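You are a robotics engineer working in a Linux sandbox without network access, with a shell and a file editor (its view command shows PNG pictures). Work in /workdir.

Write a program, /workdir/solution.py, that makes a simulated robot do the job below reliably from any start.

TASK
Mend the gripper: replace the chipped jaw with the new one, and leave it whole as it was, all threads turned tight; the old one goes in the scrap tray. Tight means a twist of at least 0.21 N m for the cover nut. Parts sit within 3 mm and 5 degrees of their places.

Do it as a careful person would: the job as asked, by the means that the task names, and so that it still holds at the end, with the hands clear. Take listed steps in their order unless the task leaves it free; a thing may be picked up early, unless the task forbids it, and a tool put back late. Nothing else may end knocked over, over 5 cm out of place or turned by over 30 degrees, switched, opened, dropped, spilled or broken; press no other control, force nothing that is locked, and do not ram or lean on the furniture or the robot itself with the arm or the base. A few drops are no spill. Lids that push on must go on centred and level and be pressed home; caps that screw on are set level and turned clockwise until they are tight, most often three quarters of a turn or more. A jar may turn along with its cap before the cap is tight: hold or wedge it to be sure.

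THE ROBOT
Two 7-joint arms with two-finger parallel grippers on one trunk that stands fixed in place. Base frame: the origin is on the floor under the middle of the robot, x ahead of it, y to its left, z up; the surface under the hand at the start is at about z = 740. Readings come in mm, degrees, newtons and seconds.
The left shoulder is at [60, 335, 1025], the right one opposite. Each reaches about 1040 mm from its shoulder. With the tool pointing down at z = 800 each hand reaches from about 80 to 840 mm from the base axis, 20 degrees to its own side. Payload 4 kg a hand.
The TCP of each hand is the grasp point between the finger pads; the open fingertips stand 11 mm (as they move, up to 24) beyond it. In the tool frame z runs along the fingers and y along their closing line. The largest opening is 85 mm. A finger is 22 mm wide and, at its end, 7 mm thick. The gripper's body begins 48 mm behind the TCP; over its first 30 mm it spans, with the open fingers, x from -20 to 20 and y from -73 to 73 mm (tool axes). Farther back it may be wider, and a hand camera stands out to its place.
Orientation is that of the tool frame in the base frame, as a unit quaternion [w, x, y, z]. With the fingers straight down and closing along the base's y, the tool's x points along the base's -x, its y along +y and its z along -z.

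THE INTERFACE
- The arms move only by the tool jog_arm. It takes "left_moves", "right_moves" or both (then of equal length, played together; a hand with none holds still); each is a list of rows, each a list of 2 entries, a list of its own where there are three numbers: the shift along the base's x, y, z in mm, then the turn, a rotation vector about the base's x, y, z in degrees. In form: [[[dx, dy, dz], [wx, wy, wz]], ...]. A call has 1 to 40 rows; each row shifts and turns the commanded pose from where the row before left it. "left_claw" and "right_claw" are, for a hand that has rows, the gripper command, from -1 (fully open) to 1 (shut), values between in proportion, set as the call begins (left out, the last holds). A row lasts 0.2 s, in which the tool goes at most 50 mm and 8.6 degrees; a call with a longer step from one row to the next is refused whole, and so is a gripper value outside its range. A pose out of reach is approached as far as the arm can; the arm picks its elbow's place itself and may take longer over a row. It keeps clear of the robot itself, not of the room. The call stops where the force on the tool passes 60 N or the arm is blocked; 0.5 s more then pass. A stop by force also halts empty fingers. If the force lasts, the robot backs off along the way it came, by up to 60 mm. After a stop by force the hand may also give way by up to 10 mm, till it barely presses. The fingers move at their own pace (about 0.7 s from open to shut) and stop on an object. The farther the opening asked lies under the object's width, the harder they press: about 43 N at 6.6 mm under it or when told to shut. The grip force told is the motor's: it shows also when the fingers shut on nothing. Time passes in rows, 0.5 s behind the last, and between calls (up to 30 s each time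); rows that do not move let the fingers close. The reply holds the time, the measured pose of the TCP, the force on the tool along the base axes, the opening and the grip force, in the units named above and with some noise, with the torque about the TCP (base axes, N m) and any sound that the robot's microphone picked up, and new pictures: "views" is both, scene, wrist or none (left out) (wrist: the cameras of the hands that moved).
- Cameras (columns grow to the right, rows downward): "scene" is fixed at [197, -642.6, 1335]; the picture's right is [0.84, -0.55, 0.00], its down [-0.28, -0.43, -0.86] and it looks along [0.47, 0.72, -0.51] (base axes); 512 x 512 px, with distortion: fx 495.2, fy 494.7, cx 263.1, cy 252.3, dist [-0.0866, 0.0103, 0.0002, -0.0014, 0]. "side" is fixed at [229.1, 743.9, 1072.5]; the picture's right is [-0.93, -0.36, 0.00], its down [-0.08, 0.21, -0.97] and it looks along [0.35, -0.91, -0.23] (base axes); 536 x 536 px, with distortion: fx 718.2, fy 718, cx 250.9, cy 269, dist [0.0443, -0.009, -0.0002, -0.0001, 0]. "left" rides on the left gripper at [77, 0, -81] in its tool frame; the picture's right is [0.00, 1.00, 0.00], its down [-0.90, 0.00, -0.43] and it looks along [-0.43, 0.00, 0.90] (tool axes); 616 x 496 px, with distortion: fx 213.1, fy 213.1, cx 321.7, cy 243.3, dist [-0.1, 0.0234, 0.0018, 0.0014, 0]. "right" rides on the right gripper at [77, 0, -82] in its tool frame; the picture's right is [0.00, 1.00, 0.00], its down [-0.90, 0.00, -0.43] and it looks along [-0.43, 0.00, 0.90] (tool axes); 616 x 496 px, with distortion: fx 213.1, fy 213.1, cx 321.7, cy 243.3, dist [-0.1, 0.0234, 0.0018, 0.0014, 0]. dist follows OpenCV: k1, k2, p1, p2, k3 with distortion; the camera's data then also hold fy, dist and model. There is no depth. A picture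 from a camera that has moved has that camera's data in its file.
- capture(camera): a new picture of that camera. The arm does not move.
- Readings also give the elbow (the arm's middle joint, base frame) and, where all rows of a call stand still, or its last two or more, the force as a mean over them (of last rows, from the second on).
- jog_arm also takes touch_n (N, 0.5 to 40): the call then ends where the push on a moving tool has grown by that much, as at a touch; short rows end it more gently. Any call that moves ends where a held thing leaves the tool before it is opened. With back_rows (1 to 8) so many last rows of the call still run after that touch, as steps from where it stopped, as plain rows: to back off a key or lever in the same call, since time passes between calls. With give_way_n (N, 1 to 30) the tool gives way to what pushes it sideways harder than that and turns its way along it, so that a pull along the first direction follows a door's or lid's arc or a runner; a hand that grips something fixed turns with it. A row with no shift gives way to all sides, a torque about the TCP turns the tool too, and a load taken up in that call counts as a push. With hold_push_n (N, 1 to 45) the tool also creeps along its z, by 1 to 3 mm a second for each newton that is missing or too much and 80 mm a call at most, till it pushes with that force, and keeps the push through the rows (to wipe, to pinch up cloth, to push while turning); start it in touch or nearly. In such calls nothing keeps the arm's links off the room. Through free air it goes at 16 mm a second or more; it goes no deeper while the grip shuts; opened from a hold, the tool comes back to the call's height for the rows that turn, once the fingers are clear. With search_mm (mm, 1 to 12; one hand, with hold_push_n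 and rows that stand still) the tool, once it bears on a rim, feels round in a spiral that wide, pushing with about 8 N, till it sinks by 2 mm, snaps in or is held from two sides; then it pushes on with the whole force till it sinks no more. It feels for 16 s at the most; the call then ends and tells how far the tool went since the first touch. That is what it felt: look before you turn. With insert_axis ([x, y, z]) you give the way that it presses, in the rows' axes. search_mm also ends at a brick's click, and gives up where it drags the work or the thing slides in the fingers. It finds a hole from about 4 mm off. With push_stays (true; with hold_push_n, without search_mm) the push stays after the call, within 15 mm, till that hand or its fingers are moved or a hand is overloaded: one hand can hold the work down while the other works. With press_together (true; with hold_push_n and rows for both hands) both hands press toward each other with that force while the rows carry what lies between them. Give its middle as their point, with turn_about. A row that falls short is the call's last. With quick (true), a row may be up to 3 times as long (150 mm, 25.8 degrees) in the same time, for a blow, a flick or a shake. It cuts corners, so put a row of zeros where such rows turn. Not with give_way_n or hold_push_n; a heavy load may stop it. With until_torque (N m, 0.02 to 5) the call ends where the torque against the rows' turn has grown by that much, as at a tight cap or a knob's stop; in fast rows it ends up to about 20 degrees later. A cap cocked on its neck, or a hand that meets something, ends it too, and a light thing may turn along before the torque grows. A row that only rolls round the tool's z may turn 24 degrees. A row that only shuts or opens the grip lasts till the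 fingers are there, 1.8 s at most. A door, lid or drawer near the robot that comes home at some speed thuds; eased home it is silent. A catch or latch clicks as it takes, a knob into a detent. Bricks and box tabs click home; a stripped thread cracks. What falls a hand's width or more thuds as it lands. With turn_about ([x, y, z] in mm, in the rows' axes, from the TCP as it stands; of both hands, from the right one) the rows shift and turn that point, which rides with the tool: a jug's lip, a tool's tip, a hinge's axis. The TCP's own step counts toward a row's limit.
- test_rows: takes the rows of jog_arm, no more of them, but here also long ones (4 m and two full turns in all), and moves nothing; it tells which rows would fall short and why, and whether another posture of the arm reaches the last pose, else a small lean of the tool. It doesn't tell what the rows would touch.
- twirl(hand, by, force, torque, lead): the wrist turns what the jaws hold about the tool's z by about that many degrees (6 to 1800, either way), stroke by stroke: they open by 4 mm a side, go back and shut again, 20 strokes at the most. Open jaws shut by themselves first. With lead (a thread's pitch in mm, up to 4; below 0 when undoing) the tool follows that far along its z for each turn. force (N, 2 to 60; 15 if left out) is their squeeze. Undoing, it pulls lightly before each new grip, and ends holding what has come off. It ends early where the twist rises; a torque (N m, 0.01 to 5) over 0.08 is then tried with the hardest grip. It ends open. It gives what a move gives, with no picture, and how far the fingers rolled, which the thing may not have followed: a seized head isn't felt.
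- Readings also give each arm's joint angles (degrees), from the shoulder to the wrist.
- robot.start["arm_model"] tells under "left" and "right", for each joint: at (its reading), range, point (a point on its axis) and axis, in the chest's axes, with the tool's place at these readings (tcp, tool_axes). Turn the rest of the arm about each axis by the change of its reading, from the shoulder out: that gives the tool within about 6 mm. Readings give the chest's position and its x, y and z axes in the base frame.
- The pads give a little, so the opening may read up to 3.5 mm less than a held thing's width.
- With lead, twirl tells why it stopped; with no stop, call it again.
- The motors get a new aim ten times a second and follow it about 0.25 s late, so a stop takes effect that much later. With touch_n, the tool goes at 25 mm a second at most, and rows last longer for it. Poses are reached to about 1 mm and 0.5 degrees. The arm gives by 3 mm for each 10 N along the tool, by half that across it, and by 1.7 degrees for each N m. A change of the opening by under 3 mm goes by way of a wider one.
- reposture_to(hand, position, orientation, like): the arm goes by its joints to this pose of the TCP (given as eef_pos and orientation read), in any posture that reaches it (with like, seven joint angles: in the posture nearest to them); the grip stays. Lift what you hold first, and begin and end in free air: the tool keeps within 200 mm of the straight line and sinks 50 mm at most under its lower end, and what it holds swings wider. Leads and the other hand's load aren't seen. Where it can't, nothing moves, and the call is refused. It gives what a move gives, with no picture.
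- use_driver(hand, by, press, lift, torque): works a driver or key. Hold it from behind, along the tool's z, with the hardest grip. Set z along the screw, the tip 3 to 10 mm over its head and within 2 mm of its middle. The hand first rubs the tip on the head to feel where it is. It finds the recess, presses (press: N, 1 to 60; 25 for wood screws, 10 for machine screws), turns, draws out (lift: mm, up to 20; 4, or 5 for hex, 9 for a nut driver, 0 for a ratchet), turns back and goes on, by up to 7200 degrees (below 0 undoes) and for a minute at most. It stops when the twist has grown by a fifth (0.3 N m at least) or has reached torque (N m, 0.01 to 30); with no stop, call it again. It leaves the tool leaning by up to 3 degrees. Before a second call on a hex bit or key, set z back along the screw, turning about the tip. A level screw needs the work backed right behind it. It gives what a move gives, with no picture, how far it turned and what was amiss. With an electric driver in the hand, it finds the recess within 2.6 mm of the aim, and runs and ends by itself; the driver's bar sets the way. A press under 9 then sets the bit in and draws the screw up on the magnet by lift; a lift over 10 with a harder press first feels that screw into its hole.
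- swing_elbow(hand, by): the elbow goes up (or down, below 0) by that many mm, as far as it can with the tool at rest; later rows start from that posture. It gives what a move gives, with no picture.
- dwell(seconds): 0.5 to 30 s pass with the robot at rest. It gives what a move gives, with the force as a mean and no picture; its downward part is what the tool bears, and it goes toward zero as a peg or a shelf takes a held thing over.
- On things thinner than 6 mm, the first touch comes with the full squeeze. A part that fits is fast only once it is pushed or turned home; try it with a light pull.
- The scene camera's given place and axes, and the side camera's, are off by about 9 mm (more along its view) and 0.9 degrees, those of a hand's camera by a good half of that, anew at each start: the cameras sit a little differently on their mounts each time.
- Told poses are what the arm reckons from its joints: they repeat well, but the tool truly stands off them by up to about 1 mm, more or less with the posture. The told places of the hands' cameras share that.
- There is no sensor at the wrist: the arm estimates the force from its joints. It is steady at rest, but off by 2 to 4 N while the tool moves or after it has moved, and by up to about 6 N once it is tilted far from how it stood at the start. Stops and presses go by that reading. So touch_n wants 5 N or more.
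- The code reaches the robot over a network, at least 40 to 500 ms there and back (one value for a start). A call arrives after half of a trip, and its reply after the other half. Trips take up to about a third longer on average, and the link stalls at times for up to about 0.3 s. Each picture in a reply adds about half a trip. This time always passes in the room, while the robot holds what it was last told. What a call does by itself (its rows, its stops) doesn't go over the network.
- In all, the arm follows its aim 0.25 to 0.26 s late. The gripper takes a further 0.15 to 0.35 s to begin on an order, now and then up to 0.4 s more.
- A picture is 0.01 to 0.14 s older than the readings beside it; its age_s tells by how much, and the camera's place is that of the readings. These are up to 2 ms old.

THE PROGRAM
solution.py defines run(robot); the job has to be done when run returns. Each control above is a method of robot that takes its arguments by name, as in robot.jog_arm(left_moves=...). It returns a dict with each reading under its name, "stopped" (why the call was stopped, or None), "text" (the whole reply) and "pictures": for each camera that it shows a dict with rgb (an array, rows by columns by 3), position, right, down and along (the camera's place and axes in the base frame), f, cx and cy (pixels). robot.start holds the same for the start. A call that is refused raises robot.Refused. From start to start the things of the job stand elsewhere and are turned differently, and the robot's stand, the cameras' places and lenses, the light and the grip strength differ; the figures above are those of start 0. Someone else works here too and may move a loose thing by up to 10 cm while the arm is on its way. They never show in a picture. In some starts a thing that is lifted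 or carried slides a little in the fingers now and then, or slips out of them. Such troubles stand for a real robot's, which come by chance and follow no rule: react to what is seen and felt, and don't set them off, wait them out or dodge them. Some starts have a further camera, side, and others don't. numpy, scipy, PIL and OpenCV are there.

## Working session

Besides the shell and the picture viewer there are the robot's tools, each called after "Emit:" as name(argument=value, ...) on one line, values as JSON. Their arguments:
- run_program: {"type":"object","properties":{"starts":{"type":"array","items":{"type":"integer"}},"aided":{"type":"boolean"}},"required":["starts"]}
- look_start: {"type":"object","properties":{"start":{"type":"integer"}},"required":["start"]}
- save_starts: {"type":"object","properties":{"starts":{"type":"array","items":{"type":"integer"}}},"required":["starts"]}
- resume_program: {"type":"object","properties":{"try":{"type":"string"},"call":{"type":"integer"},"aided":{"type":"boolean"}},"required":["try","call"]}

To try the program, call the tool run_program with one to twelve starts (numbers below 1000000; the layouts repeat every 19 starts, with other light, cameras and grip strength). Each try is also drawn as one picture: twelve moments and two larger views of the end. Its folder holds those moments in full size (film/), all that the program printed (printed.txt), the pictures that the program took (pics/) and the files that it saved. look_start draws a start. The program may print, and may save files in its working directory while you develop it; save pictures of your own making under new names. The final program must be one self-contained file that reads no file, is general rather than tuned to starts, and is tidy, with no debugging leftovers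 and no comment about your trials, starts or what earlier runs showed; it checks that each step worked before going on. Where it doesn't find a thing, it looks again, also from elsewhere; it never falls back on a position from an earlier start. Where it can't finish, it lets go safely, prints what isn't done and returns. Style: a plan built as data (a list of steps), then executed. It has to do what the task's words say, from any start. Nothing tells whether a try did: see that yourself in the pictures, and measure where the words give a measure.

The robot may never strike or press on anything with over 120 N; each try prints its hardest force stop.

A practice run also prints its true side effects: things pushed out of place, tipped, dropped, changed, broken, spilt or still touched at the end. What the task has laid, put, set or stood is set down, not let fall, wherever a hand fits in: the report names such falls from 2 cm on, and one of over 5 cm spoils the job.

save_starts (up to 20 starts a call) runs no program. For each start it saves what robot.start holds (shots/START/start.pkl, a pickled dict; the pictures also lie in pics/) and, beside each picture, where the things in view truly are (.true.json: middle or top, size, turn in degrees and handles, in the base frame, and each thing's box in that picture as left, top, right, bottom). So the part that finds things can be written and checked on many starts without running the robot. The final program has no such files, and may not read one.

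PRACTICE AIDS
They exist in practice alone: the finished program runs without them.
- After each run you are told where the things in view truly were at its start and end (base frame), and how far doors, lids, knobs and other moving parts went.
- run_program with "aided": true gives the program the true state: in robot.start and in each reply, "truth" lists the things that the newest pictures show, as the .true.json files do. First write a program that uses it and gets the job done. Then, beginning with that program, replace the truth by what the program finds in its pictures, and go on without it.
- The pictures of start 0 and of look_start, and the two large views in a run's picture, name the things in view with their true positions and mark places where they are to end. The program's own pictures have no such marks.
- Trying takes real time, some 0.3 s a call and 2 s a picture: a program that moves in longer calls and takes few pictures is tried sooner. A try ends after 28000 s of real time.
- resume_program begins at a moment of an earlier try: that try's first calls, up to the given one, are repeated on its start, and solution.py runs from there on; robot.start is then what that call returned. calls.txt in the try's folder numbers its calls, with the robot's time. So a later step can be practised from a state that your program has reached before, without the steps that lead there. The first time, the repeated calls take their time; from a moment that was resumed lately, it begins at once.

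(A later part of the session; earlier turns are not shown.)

View /workdir/my/a.png

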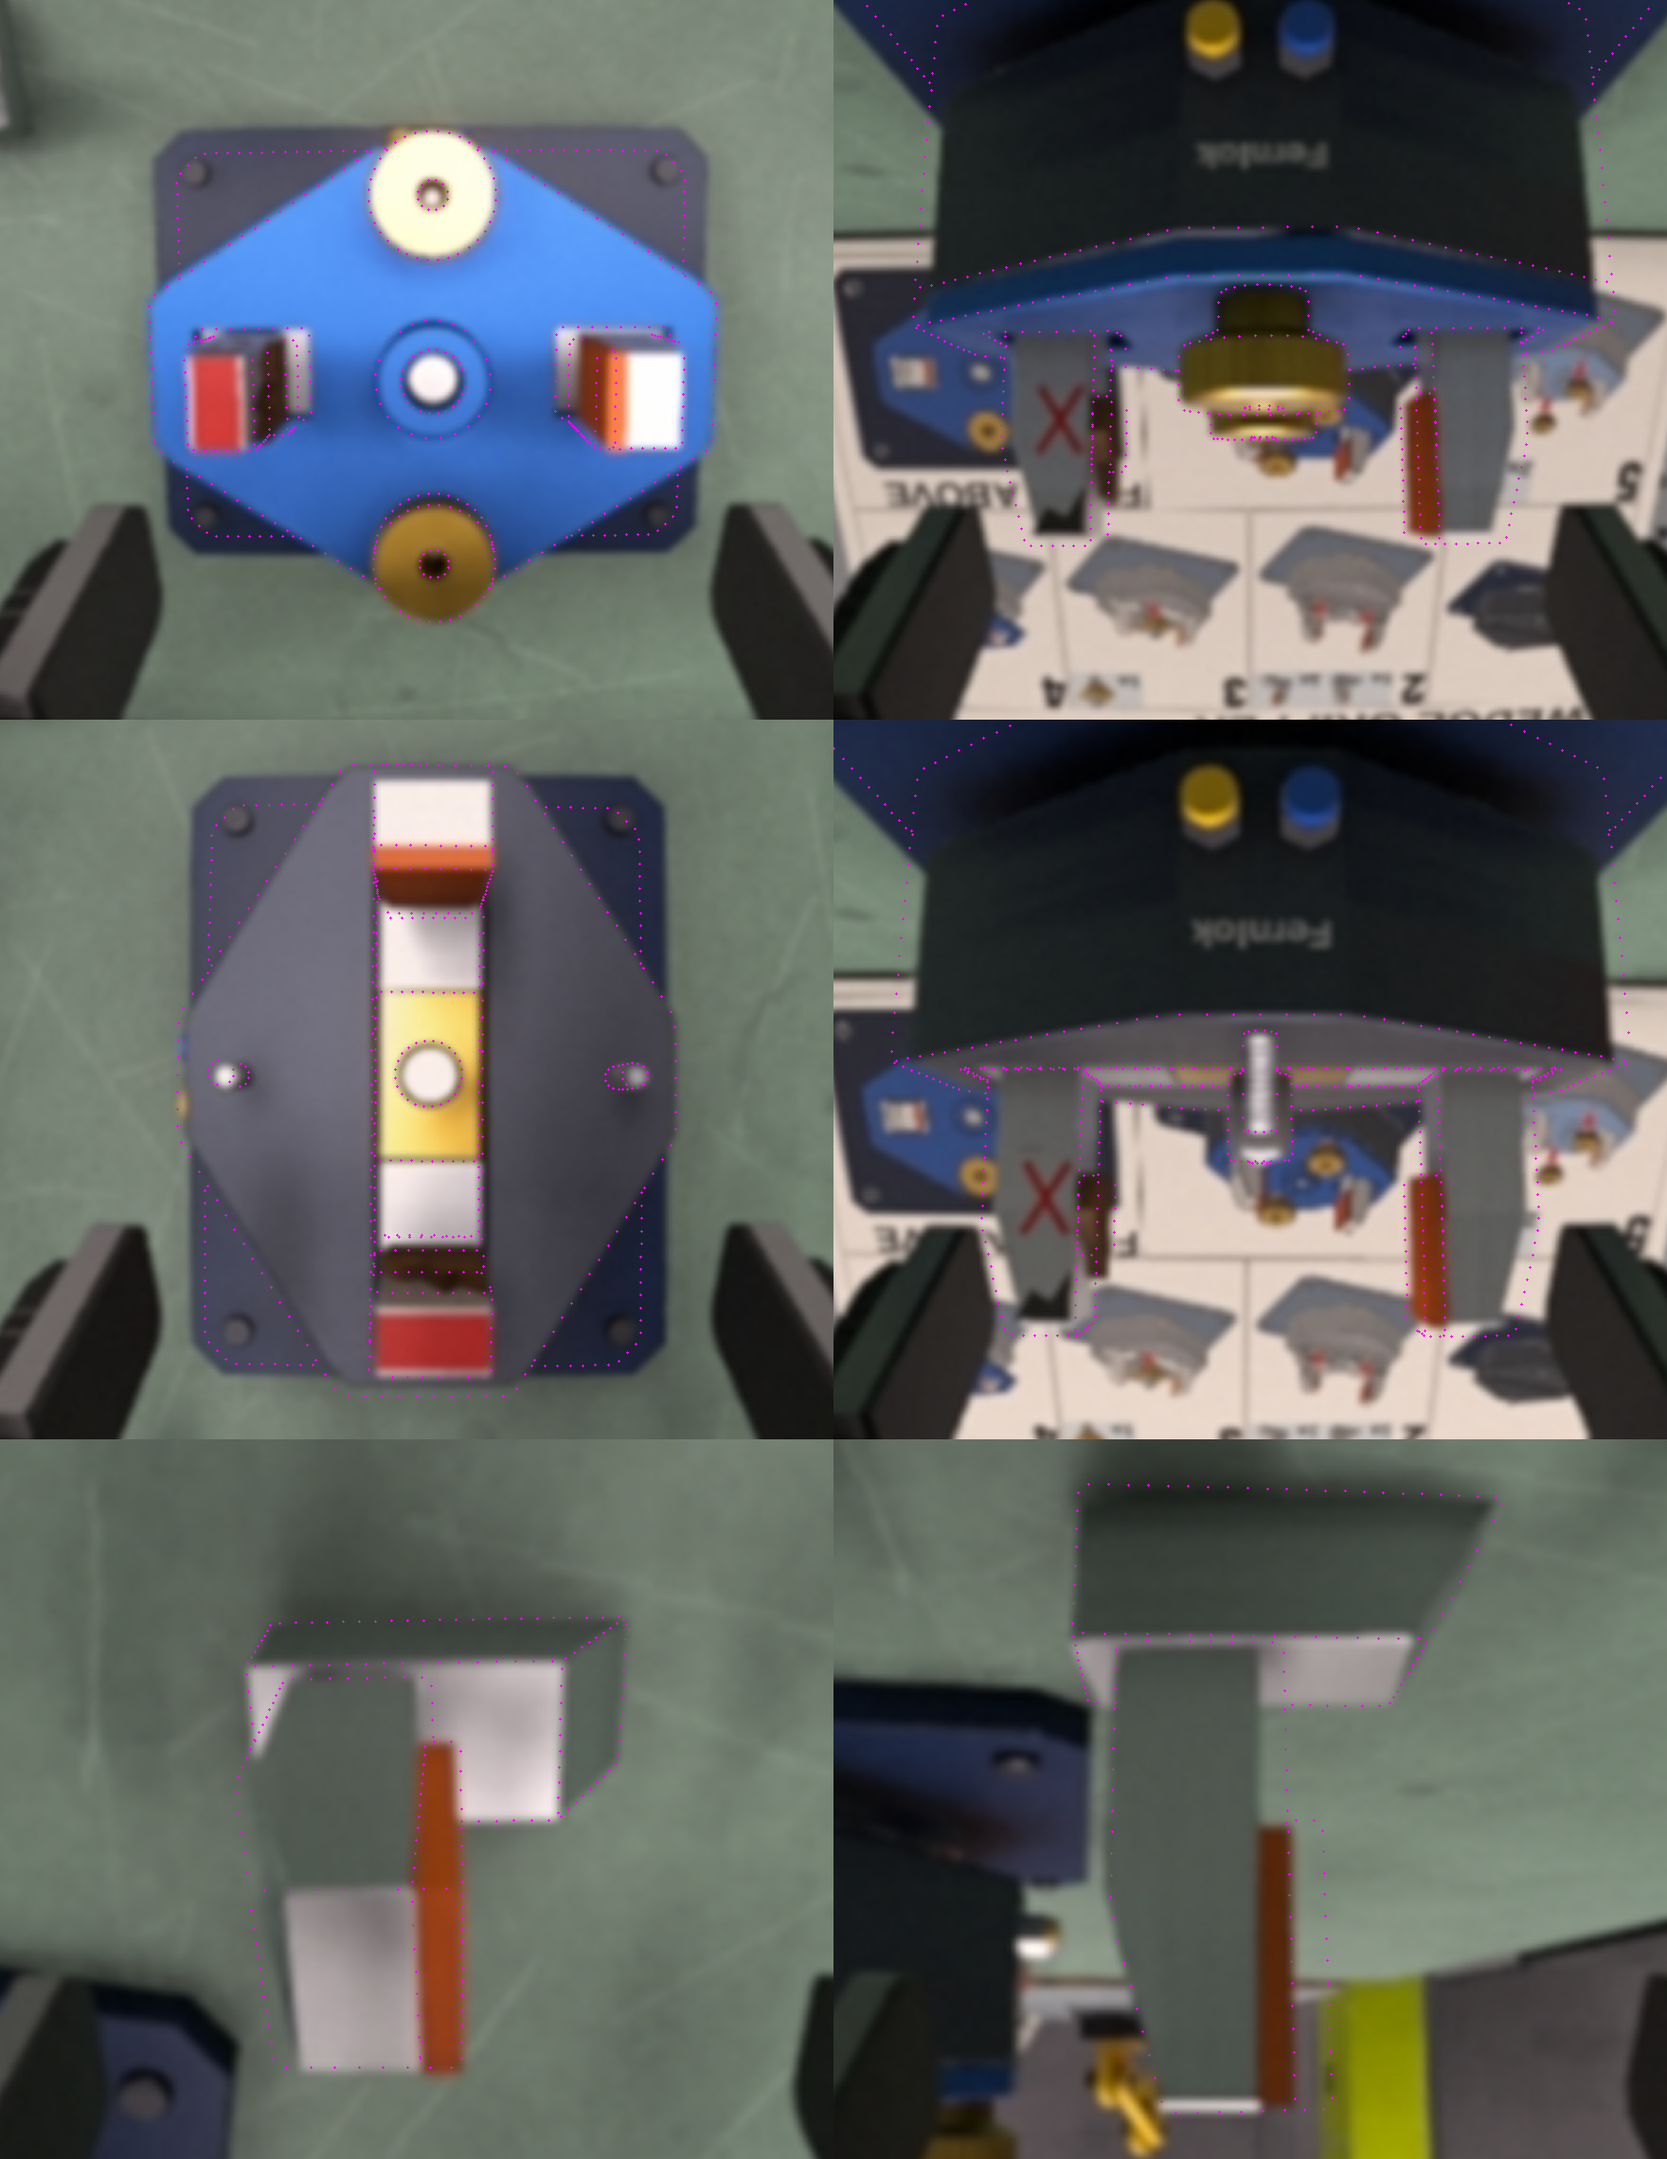

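```bash
cd /workdir; ls; ls runs; ls runs/008_start0 runs/008_start0/pics | head -60
```

```text
dev
my
pics
runs
shots
solution.py
src
start0
002_start13
003_start13
004_start13
005_start13
006_start13
007_start13
008_start0
008_start1
008_start12
008_start17
008_start3
008_start5
008_start7
008_start8
runs/008_start0:
calls.txt
film
film.png
log.pkl
log.txt
pics
printed.txt
solution.py

runs/008_start0/pics:
000_left.json
000_left.png
000_right.json
000_right.png
000_scene.json
000_scene.png
000_side.json
000_side.png
004_right.json
004_right.png
006_right.json
006_right.png
008_right.json
008_right.png
011_right.json
011_right.png
013_right.json
013_right.png
015_right.json
015_right.png
018_right.json
018_right.png
025_right.json
025_right.png
097_right.json
097_right.png
102_right.json
102_right.png
107_right.json
107_right.png
111_right.json
111_right.png
176_right.json
176_right.png
180_right.json
180_right.png
185_right.json
185_right.png
189_right.json
189_right.png
194_right.json
194_right.png
196_right.json
196_right.png
198_right.json
198_right.png
201_right.json
201_right.png
202_scene.json
```

```bash
cd /workdir; cat src/10_geometry.py src/20_parts.py
```

```text
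"""Mend the wedge gripper: open it, swap the chipped jaw, close it and tighten its nuts.

Lengths are mm, angles degrees, and poses 4 x 4 matrices in the robot's base frame.
The parts are found by fitting their shapes to the edges in the hand camera's pictures.
"""
import functools
import itertools
import math
from collections import namedtuple

import cv2
import numpy as np
from scipy.spatial import ConvexHull
from scipy.spatial.transform import Rotation

UP = np.array([0.0, 0.0, 1.0])
ZERO = np.zeros(3)


class Setback(Exception):
    """A step did not work this time; it may be tried again."""


# ---------------------------------------------------------------- poses

def shift(x=0.0, y=0.0, z=0.0):
    pose = np.eye(4)
    pose[:3, 3] = x, y, z
    return pose


def turn(x=0.0, y=0.0, z=0.0):
    pose = np.eye(4)
    pose[:3, :3] = cv2.Rodrigues(np.radians([x, y, z]))[0]
    return pose


def inverse(pose):
    return np.linalg.inv(pose)


def apply(pose, points):
    return np.asarray(points, float) @ pose[:3, :3].T + pose[:3, 3]


def placed(pose, position):
    pose = pose.copy()
    pose[:3, 3] = position
    return pose


def at_height(pose, z):
    return placed(pose, (pose[0, 3], pose[1, 3], z))


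def turn_between(start, end):
    return Rotation.from_matrix(end[:3, :3] @ start[:3, :3].T).as_rotvec(degrees=True)


def gap(a, b):
    """Distance and angle between two poses."""
    return np.linalg.norm(a[:3, 3] - b[:3, 3]), np.linalg.norm(turn_between(a, b))


def heading(pose):
    return math.degrees(math.atan2(pose[1, 0], pose[0, 0]))


def lean(axis):
    """Angle between a direction and straight up."""
    return math.degrees(math.acos(np.clip(axis[2], -1, 1)))


def normalised(vectors):
    return vectors / np.maximum(np.linalg.norm(vectors, axis=-1, keepdims=True), 1e-9)


# ---------------------------------------------------------------- shapes

def circle(radius, x=0.0, y=0.0, sides=24):
    angles = np.arange(sides) * 2 * math.pi / sides
    return [(x + radius * math.cos(a), y + radius * math.sin(a)) for a in angles]


def rectangle(x0, x1, y0, y1):
    return [(x0, y0), (x1, y0), (x1, y1), (x0, y1)]


def octagon(x, y, x_flat, y_flat):
    half = [(x, -x_flat), (x, x_flat), (y_flat, y), (-y_flat, y)]
    return half + [(-a, -b) for a, b in half]


def upright(outline, z0, z1):
    return [(x, y, z) for x, y in outline for z in (z0, z1)]


def across(profile, half_width):
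    return [(x, y, z) for x, z in profile for y in (-half_width, half_width)]


def along_line(a, b, spacing):
    count = max(1, round(np.linalg.norm(b - a) / spacing))
    return a + np.outer((np.arange(count) + 0.5) / count, b - a)


def level(outline, z):
    return np.array([(x, y, z) for x, y in outline], float)


class Solid:
    """The convex hull of some corners, in one paint."""

    def __init__(self, corners, paint):
        self.corners = np.array(corners, float)
        self.paint = paint
        self.hull = ConvexHull(self.corners)
        self.planes = np.unique(self.hull.equations.round(5) + 0.0, axis=0)

    def distance(self, points):
        """A lower bound of the points' distance from the solid, negative inside."""
        return (points @ self.planes[:, :3].T + self.planes[:, 3]).max(-1)

    def cast(self, eye, rays, shrink=0.0):
        """At which multiple of each ray it is met (else infinity), and that face's normal."""
        rate = rays @ self.planes[:, :3].T + 1e-9
        crossing = -(self.planes[:, :3] @ eye + self.planes[:, 3] + shrink) / rate
        entries = np.where(rate < 0, crossing, -np.inf)
        enter, leave = entries.max(-1), np.where(rate > 0, crossing, np.inf).min(-1)
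        met = (enter > 0) & (enter < leave)
        return np.where(met, enter, np.inf), self.planes[entries.argmax(-1), :3]

    def edges(self):
        """Each edge's ends and the normals of its two faces."""
        normals = self.hull.equations[:, :3]
        for i, neighbours in enumerate(self.hull.neighbors):
            for k, j in enumerate(neighbours):
                if j > i and normals[i] @ normals[j] < 0.9999:
                    a, b = self.corners[np.delete(self.hull.simplices[i], k)]
                    yield a, b, normals[i], normals[j]


class Shape:
    """Solids, and the rims of holes in their upper faces, with points along all edges."""

    def __init__(self, solids, rims=(), spacing=2.5):
        self.solids, self.rims = solids, rims
        self.corners = np.vstack([s.corners for s in solids])
        self.middle = (self.corners.min(0) + self.corners.max(0)) / 2
        self.radius = np.linalg.norm(self.corners - self.middle, axis=1).max()
        lines = [edge for solid in solids for edge in solid.edges()]
        lines += [(a, b, UP, ZERO) for rim in rims for a, b in zip(rim, np.roll(rim, 1, 0))]
        rows = np.array([(point, normalised(b - a), m, n)
                         for a, b, m, n in lines for point in along_line(a, b, spacing)])
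        self.points, self.tangents, self.normals = rows[:, 0], rows[:, 1], rows[:, 2:]
        self.sharp = (rows[:, 2] * rows[:, 3]).sum(1) < 0.7

    def distance(self, points):
        return np.min([solid.distance(points) for solid in self.solids], 0)

    def hides(self, points, eye):
        return np.any([solid.cast(eye, points - eye, 0.3)[0] < 1 for solid in self.solids], 0)

    def visible(self, pose, eye, others=()):
        """Indices of the edge points in view, past the other (shape, pose) pairs."""
        own_eye = apply(inverse(pose), eye)
        facing = np.einsum('nkj,nj->nk', self.normals, normalised(own_eye - self.points))
        outline = (facing[:, 0] > 0) != (facing[:, 1] > 0)
        index = np.flatnonzero(outline | (self.sharp & (facing.min(1) > 0.15)))
        index = index[~self.hides(self.points[index], own_eye)]
        for shape, where in others:
            back = inverse(where)
            index = index[~shape.hides(apply(back @ pose, self.points[index]), apply(back, eye))]
        return index


def merged(things, spacing):
    """One shape out of several (shape, pose) pairs."""
    return Shape([Solid(apply(pose, s.corners), s.paint) for shape, pose in things for s in shape.solids],
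                 [apply(pose, rim) for shape, pose in things for rim in shape.rims], spacing)


def clearance(shape, pose, others):
    """About the least distance from a shape to the other (shape, pose) pairs, 50 at most."""
    least = 50.0
    for other, where in others:
        between = inverse(where) @ pose
        if np.linalg.norm(apply(between, shape.middle) - other.middle) < shape.radius + other.radius + least:
            least = min(least, other.distance(apply(between, shape.points)).min(),
                        shape.distance(apply(inverse(between), other.points)).min())
    return least


def lowest(shape, pose):
    return apply(pose, shape.corners)[:, 2].min()


# The gripper's frame lies on the bench under its middle, with x toward the chipped jaw.
# Each part's frame lies at the middle of its underside; a jaw's pad faces its -x.
BENCH_Z = 740.0
PLATE, DECK, STUD_Y = 9.0, 72.0, 44.0
BODY_OUTLINE = octagon(73.9, 57.9, 20.3, 14.4)
HOUSING = Shape(
    [Solid(upright(octagon(95, 75, 65, 85), 0, PLATE), 'housing'),
     Solid(upright(BODY_OUTLINE, PLATE, DECK), 'housing'),
     *(Solid(upright(circle(2.3, y=y, sides=12), DECK, 89), 'steel') for y in (-STUD_Y, STUD_Y))],
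    [level(rectangle(-62.5, 62.5, -12.4, 12.4), DECK)], spacing=4)
COVER = Shape(
    [Solid(upright(BODY_OUTLINE, 0, 7.7), 'blue'), Solid(upright(circle(13.6), 7.7, 24), 'blue')],
    [level(rectangle(32, 62, -11.8, 11.8), 7.7), level(rectangle(-62, -32, -11.8, 11.8), 7.7),
     level(circle(7.5), 24), *(level(circle(3.6, y=y, sides=10), 7.7) for y in (-STUD_Y, STUD_Y))],
    spacing=4)
NUT = Shape(
    [Solid(upright(circle(8.5), 0, 9.5), 'brass'), Solid(upright(circle(14.5, sides=36), 9.5, 20), 'brass')],
    [level(circle(3.6, sides=12), 20)])
WEDGE = Shape(
    [Solid(upright(circle(6), 0, 18), 'steel'),
     Solid(across([(-8.2, 18), (8.2, 18), (19.7, 38), (-19.7, 38)], 12), 'brass'),
     Solid(upright(circle(7), 38, 56), 'steel')])
JAW_BODY = [Solid(across([(-27, 0), (27, 0), (27, 20), (-15.2, 20)], 12), 'steel'),
            Solid(across([(4, 20), (21.9, 20), (21.9, 50.5), (15.4, 74), (4, 74)], 9.9), 'steel')]
JAW = Shape([*JAW_BODY, Solid(across(rectangle(0, 4, 42.6, 74), 9.9), 'orange')])
CHIPPED_JAW = Shape([*JAW_BODY, Solid(across(rectangle(0, 4, 42.6, 60), 9.9), 'brown'),
                     Solid(across(rectangle(6.5, 15, 73.8, 74.1), 9.5), 'red')])
TRAY = Shape(
    [Solid(upright(rectangle(-71, 71, -56, 56), 0, 4), 'red'),
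     *(Solid(upright(rectangle(s * 71, s * 75, -54, 54), 0, 35), 'red') for s in (-1, 1)),
     *(Solid(upright(rectangle(-69, 69, s * 56, s * 60), 0, 35), 'red') for s in (-1, 1))], spacing=5)
LEAFLET = Shape([Solid(across([(0, 0), (193, 0), (125, 265)], 215), 'paper')], spacing=12)


def fingertip(opening):
    """How far the fingertips stand beyond the TCP."""
    return math.sqrt(57 ** 2 - (opening / 2 - 6) ** 2) - 32.8


@functools.cache
def finger_shape(opening):
    """The palm and the fingers, in the tool's frame."""
    tip, y = fingertip(opening), opening / 2
    pieces = [upright(rectangle(-22, 22, -38, 38), -80, -48)]
    for side in (-1, 1):
        links = [(11, y + 0.5, tip - 38), (11, y + 7, tip - 30), (14, y + 27, tip - 41),
                 (20, y + 31, tip - 52), (20, y + 1, tip - 44), (20, 66, -85), (20, 10, -85)]
        pieces += [upright(rectangle(-11, 11, side * y, side * (y + 7.5)), tip - 38, tip),
                   [(s * a, side * b, c) for a, b, c in links for s in (-1, 1)]]
    return Shape([Solid(corners, 'hand') for corners in pieces], spacing=5)


# The rest of the hand: wrist, connector, wrist sensor and camera.
WRIST = Shape([Solid(corners, 'hand') for corners in (
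    upright(circle(47, sides=12), -310, -88),
    upright(rectangle(-70, 0, -22, 22), -140, -88),
    upright(rectangle(0, 90, -48, 48), -185, -140),
    apply(shift(77, 0, -81.5) @ turn(y=-25.5), upright(rectangle(-21, 21, -23, 23), -30, 0)))], spacing=10)
```

```bash
cd /workdir; cat src/30_vision.py; cat dev/lib.py dev/common.py dev/rec.py dev/t3.py
```

```text
# ---------------------------------------------------------------- pictures

PAINTS = ['bench', 'housing', 'steel', 'lit steel', 'blue', 'brass', 'orange', 'brown', 'red', 'paper', 'hand']


class View:
    """A picture with its camera, and the hand's pose and opening when it was taken."""

    def __init__(self, picture, mount_error=None, tool=None, opening=None):
        self.told = np.eye(4)
        axes = np.array([picture[k] for k in ('right', 'down', 'along')], float).T
        self.told[:3, :3] = Rotation.from_matrix(axes).as_matrix()
        self.told[:3, 3] = picture['position']
        self.pose = self.told if mount_error is None else self.told @ mount_error
        self.focal = np.array([picture['f'], picture.get('fy', picture['f'])], float)
        self.centre = np.array([picture['cx'], picture['cy']], float)
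        self.lens = np.array(picture.get('dist', np.zeros(5)), float)
        self.rgb = cv2.GaussianBlur(np.asarray(picture['rgb'], np.float32), (0, 0), 0.6)
        self.size = np.array(self.rgb.shape[1::-1])
        self.tool = tool
        self.hand = [] if tool is None else [(finger_shape(round(opening)), tool)]

    @property
    def eye(self):
        return self.pose[:3, 3]

    def project(self, points):
        local = (points - self.eye) @ self.pose[:3, :3]
        x, y = np.moveaxis(np.clip(local[..., :2] / np.maximum(local[..., 2:], 1), -3, 3), -1, 0)
        k1, k2, p1, p2, k3 = self.lens
        r2 = x * x + y * y
        radial = 1 + r2 * (k1 + r2 * (k2 + r2 * k3))
        bent = np.stack([x * radial + 2 * p1 * x * y + p2 * (r2 + 2 * x * x),
                         y * radial + 2 * p2 * x * y + p1 * (r2 + 2 * y * y)], -1)
        return bent * self.focal + self.centre

    def rays(self, pixels):
        flat = (np.reshape(pixels, (-1, 1, 2)) - self.centre) / self.focal
        flat = cv2.undistortPoints(flat, np.eye(3), self.lens)[:, 0]
        return normalised(np.c_[flat, np.ones(len(flat))] @ self.pose[:3, :3].T)

    def on_level(self, pixels, z):
        rays = self.rays(pixels)
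        return self.eye + rays * (z - self.eye[2]) / np.minimum(rays[:, 2:], -1e-3)

    def inside(self, pixels, border=4):
        return ((pixels > border) & (pixels < self.size - 1 - border)).all(-1)

    def pixel_rays(self):
        columns, rows = np.meshgrid(np.arange(self.size[0]), np.arange(self.size[1]))
        return self.rays(np.stack([columns, rows], -1)).reshape(*rows.shape, 3)

    def window(self, points):
        """The slices of the picture that hold the points."""
        pixels = self.project(points)
        low = np.clip(pixels.min(0) - 3, 0, self.size).astype(int)
        high = np.clip(pixels.max(0) + 4, 0, self.size).astype(int)
        return slice(low[1], high[1]), slice(low[0], high[0])

    def render(self, shape, pose, stride=1):
        """The window that a shape shows in, and there its depth and the index of its paint."""
        box = tuple(slice(s.start, s.stop, stride) for s in self.window(apply(pose, shape.points)))
        rays = self.pixel_rays[box] @ pose[:3, :3]
        depth, paint = np.full(rays.shape[:2], np.inf), np.zeros(rays.shape[:2], int)
        for solid in shape.solids:
            here, normals = solid.cast(apply(inverse(pose), self.eye), rays)
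            nearer = here < depth
            depth[nearer], paint[nearer] = here[nearer], PAINTS.index(solid.paint)
            if solid.paint == 'steel':
                mirrored = rays - 2 * normals * (rays * normals).sum(-1, keepdims=True)
                paint[nearer & (mirrored @ pose[2, :3] > 0.1)] = PAINTS.index('lit steel')
        return box, depth, paint

    def backdrop(self, things, bench_z):
        """Depth and paint of each pixel, were there only the bench, the hand and these things."""
        depth = (bench_z - 10 - self.eye[2]) / np.minimum(self.pixel_rays[..., 2], -1e-3)
        paint = np.zeros(depth.shape, int)
        for shape, pose in [*things, *self.hand]:
            box, here, its_paint = self.render(shape, pose)
            nearer = here < depth[box]
            depth[box][nearer], paint[box][nearer] = here[nearer], its_paint[nearer]
        return depth, paint

    def outline(self, shape, pose, others=()):
        """The visible edge points of a shape, their pixels and the edges' normals there."""
        index = shape.visible(pose, self.eye, [*others, *self.hand])
        points = apply(pose, shape.points[index])
        pixels = self.project(points)
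        run = self.project(points + shape.tangents[index] @ pose[:3, :3].T) - pixels
        scale = self.focal[0] / np.linalg.norm(points - self.eye, axis=1)
        keep = self.inside(pixels) & (np.linalg.norm(run, axis=1) > 0.25 * scale)
        return points[keep], pixels[keep], normalised(run[keep, ::-1] * (1, -1))

    def edge_offsets(self, pixels, normals, reach):
        """How far along each normal the likeliest edge lies, and how clear it is (0 to 1)."""
        steps = np.arange(-reach - 1, reach + 1.01, 0.5)
        spots = pixels[:, None] + steps[:, None] * normals[:, None]
        aside = normals[:, None, ::-1] * (1, -1)
        profile = sum(cv2.remap(self.rgb, (spots + k * aside).astype(np.float32), None,
                                cv2.INTER_CUBIC, borderMode=cv2.BORDER_REPLICATE)
                      for k in (-1, 0, 1)) / 3
        slope = np.linalg.norm(profile[:, 2:] - profile[:, :-2], axis=2)
        before, here, after = slope[:, :-2], slope[:, 1:-1], slope[:, 2:]
        steps = steps[2:-2]
        faint = 3 + 0.07 * profile[:, 2:-2].mean(2)
        clear = here ** 2 / (here ** 2 + faint ** 2) * (here >= before) * (here > after)
        best = np.arange(len(pixels)), (clear * np.exp(-(steps / reach) ** 2)).argmax(1)
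        bend = np.minimum(before[best] - 2 * here[best] + after[best], -1e-6)
        fine = np.clip(0.25 * (before[best] - after[best]) / bend, -0.25, 0.25)
        return steps[best[1]] + fine, clear[best]


def nudged(pose, motion, pivot):
    """The pose after a small motion (shift, then turn about the pivot), in base axes."""
    return shift(*(pivot + motion[:3])) @ turn(*motion[3:]) @ shift(*-pivot) @ pose


def edge_equations(view, shape, pose, others, reach, pivot):
    """Weighted linear equations in the small motion that lays a shape on the picture's edges."""
    points, pixels, normals = view.outline(shape, pose, others)
    if not len(points):
        return np.zeros((0, 6)), np.zeros(0)
    offsets, clear = view.edge_offsets(pixels, normals, reach)
    rates = np.stack([((view.project(points + 0.1 * axis) - pixels) * normals).sum(1) / 0.1
                      for axis in np.eye(3)], 1)
    rates = np.c_[rates, np.radians(np.cross(points - pivot, rates))]
    weight = clear / (1 + (offsets / (0.45 * reach)) ** 2)
    return rates * weight[:, None], offsets * weight


ANY_MOTION = np.eye(6)
LEVEL_MOTION = np.eye(6)[[0, 1, 5]]


def fit_pose(views, shape, pose, others=(), motions=ANY_MOTION, reaches=(5, 4, 3, 2, 2, 1.5, 1.5)):
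    """Refine a pose on the edges in the views, along the given motions only."""
    for reach in reaches:
        pivot = apply(pose, shape.middle)
        rates, offsets = map(np.concatenate, zip(*[
            edge_equations(view, shape, pose, others, reach, pivot) for view in views]))
        rates = rates @ motions.T
        step = np.linalg.solve(rates.T @ rates + 0.1 * np.eye(len(motions)), rates.T @ offsets)
        pose = nudged(pose, 1.2 * step @ motions, pivot)
    return pose


def edge_match(views, shape, pose, others=()):
    """The share of the shape's visible edge points that lie on edges in the views."""
    hits = [np.zeros(5)]
    for view in views:
        _, pixels, normals = view.outline(shape, pose, others)
        if len(pixels):
            offsets, clear = view.edge_offsets(pixels, normals, 2)
            hits.append(clear * np.exp(-offsets ** 2))
    return np.concatenate(hits).mean()


def calibrate(views, shape, pose):
    """Fit how the hand camera sits on its mount, and a level shape's pose, to views from all round."""
    mount_error = np.eye(4)
    for reach in (9, 8, 7, 6, 5, 4, 3, 3, 2, 2, 2, 1.5, 1.5, 1.5):
        rows = []
        for view in views:
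            view.pose = view.told @ mount_error
            rates, offsets = edge_equations(view, shape, pose, (), reach, pose[:3, 3])
            about_eye = rates[:, 3:] + np.radians(np.cross(pose[:3, 3] - view.eye, rates[:, :3]))
            axes = view.pose[:3, :3]
            rows.append(np.c_[rates[:, [0, 1, 2, 5]], -rates[:, :3] @ axes, -about_eye @ axes, offsets])
        rows = np.vstack(rows)
        rates, offsets = rows[:, :-1], rows[:, -1]
        step = np.linalg.solve(rates.T @ rates + reach * np.eye(10), rates.T @ offsets) * 1.2
        pose = nudged(pose, np.r_[step[:3], 0, 0, step[3]], pose[:3, 3])
        mount_error = mount_error @ shift(*step[4:7]) @ turn(*step[7:])
    for view in views:
        view.pose = view.told @ mount_error
    return mount_error, pose


import glob,sys
from common import *
for _f in sorted(glob.glob('/workdir/src/*.py')): exec(compile(open(_f).read(),_f,'exec'))
def toolpose(r,side='right'):
    q=r[side+'_orientation']; T=np.eye(4); T[:3,:3]=Rotation.from_quat([*q[1:],q[0]]).as_matrix(); T[:3,3]=r[side+'_eef_pos']; return T
def frames(run):
    """(n, tag, picture, tool, opening, truth) of each hand picture of a logged run"""
    L=log(run); mount=inverse(toolpose(L[0][4]))@View(pic(run,0)).told
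    for n,tag,name,k,r in L:
        if 'right_grip_width' in r: w=r['right_grip_width']
        if n and 'right' in r['pictures']:
            p=pic(run,n); yield n,tag,p,View(p).told@inverse(mount),w,r.get('truth')
def draw(view,items,scale=3,box=None,text=''):
    im=cv2.resize(view.rgb[:,:,::-1].clip(0,255).astype(np.uint8),None,fx=scale,fy=scale,interpolation=cv2.INTER_CUBIC)
    for i,(s,T) in enumerate(items):
        _,px,_=view.outline(s,T,items[:i]+items[i+1:])
        for p in (px+.5)*scale-.5: cv2.circle(im,(int(round(p[0])),int(round(p[1]))),1,(255,0,255),-1)
    if box is not None: im=im[int(box[1]*scale):int(box[3]*scale),int(box[0]*scale):int(box[2]*scale)].copy()
    cv2.putText(im,text,(4,14),0,.5,(0,255,255),1)
    return im
def sheet(ims,cols,out):
    h=max(i.shape[0] for i in ims);w=max(i.shape[1] for i in ims)
    W=np.zeros((h*((len(ims)+cols-1)//cols),w*cols,3),np.uint8)
    for k,i in enumerate(ims): W[k//cols*h:k//cols*h+i.shape[0],k%cols*w:k%cols*w+i.shape[1]]=i
    cv2.imwrite('/workdir/my/'+out,W)
def tru(t,name): return [o for o in t if o['name']==name]
np.set_printoptions(precision=2,suppress=True,linewidth=170)
SE={'good':(JAW,turn(z=180)@shift(35,0,52)),'old':(CHIPPED_JAW,shift(35,0,52)),'wedge':(WEDGE,shift(z=34)),'cover':(COVER,shift(z=72)),'n1':(NUT,shift(0,44,80)),'n2':(NUT,shift(0,-44,80))}
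WHOLE=merged([(HOUSING,np.eye(4)),*SE.values()],4)
SH={'gripper jaw':JAW,'new jaw':JAW,'chipped jaw':CHIPPED_JAW,'drive wedge':WEDGE,'gripper cover':COVER,'cover nut':NUT,'scrap tray':TRAY}
def true_things(t):
    o=[]
    for x in t:
        if x['name'] in SH: s=SH[x['name']]; o.append((x['name'],s,shift(*x['centre'])@turn(z=x['yaw'])@shift(*-s.middle)))
        if x['name']=='leaflet': o.append(('leaflet',LEAFLET,shift(*x['centre'])@turn(z=x['yaw']+90)@shift(*-LEAFLET.middle)))
    return o
def run_calib(run):
    F=list(frames(run)); c=tru(log(run)[0][4]['truth'],'gripper cover')[0]['centre']; U=shift(c[0],c[1],740)@turn(z=-90)
    V=[View(p,None,T,w) for n,tag,p,T,w,t in F if tag=='calib']
    E,U2=calibrate(V,WHOLE,shift(3,-3,1)@U@turn(z=2))
    return F,V,E,U,U2
import pickle,json,numpy as np,cv2,os
def load(i):
    s=pickle.load(open(f'/workdir/shots/{i}/start.pkl','rb'))
    seen={}
    for c in ['scene','left','right','side']:
        try: t=json.load(open(f'/workdir/shots/{i}/pics/000_{c}.true.json'))
        except: continue
        for o in t['things']:
            o={k:v for k,v in o.items() if k!='box'}
            seen[json.dumps(o)]=o
    return s,list(seen.values())
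def log(run):
    f=open(f'/workdir/runs/{run}/log.pkl','rb'); o=[]
    while True:
        try: o.append(pickle.load(f))
        except Exception: return o
def pic(run,n,cam='right'):
    p=f'/workdir/runs/{run}/pics/{n:03d}_{cam}'
    d=json.load(open(p+'.json')); d['rgb']=cv2.imread(p+'.png')[:,:,::-1].copy(); return d
class Rec:
    """Development proxy: logs every call."""
    def __init__(s, robot):
        s._r = robot; s.start = robot.start; s.Refused = robot.Refused; s.n = 0; s.tag = ''
        s._f = open('log.pkl', 'wb'); s._put('start', {}, robot.start)
    def _put(s, name, k, r):
        import pickle
        r = dict(r); r['pictures'] = list(r.get('pictures') or {})
        pickle.dump((s.n, s.tag, name, k, r), s._f); s._f.flush()
    def __getattr__(s, name):
        f = getattr(s._r, name)
        def call(**k):
            r = f(**k); s.n += 1; s._put(name, k, r); return r
        return call
from lib import *
import time
S={}
ims=[]
for s in (0,1,3,5,7,8,12,17):
    t0=time.time(); F,V,E,U,U2=run_calib(f'008_start{s}')
    print(s,E[:3,3],turn_between(np.eye(4),E),(U2-U)[:3,3],round(heading(U2),2),round(edge_match(V,WHOLE,U2),2),round(time.time()-t0,1),end=' ')
    px=[];pa=[]
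    for n,tag,p,T,w,t in F[::2]:
        if tag=='lost': continue
        v=View(p,E,T,w); th=[(a,b) for _,a,b in true_things(t)]+[(HOUSING,U)]
        d,pt=v.backdrop(th,740); pt=pt.astype(np.uint8); k=np.ones((3,3),np.uint8)
        ok=cv2.erode(pt,k)==cv2.dilate(pt,k)
        P=v.eye+v.pixel_rays*d[...,None]; ok&=(pt>0)|((P[...,0]>330)&(P[...,0]<720)&(abs(P[...,1]+100)<350))
        ok&=~np.isin(pt,(0,9,10))|(np.random.rand(*pt.shape)<.05)
        px.append(v.rgb[ok]);pa.append(pt[ok])
    px=np.concatenate(px);pa=np.concatenate(pa); print(np.median(px[pa==0],0),round(time.time()-t0,1))
    S[s]=[px[pa==i][np.random.permutation((pa==i).sum())[:6000]] for i in range(11)]
pickle.dump(S,open('colours.pkl','wb'))
st,_=load(1); v=View(st['pictures']['scene']); T=toolpose(st); ims.append(draw(v,[(WRIST,T),(finger_shape(85),T)],3,(70,20,320,290)))
st,_=load(0); v=View(st['pictures']['side']); T=toolpose(st,'left'); ims.append(draw(v,[(WRIST,T),(finger_shape(85),T)],3,(70,0,320,200)))
n,tag,p,T,w,t=[f for f in F if f[1]=='wedge_over'][0]; v=View(p,E,None,w); ims.append(draw(v,[(finger_shape(14),T)]+[(a,b) for _,a,b in true_things(t)],3,(195,180,445,450)))
sheet(ims,3,'a.png')
```

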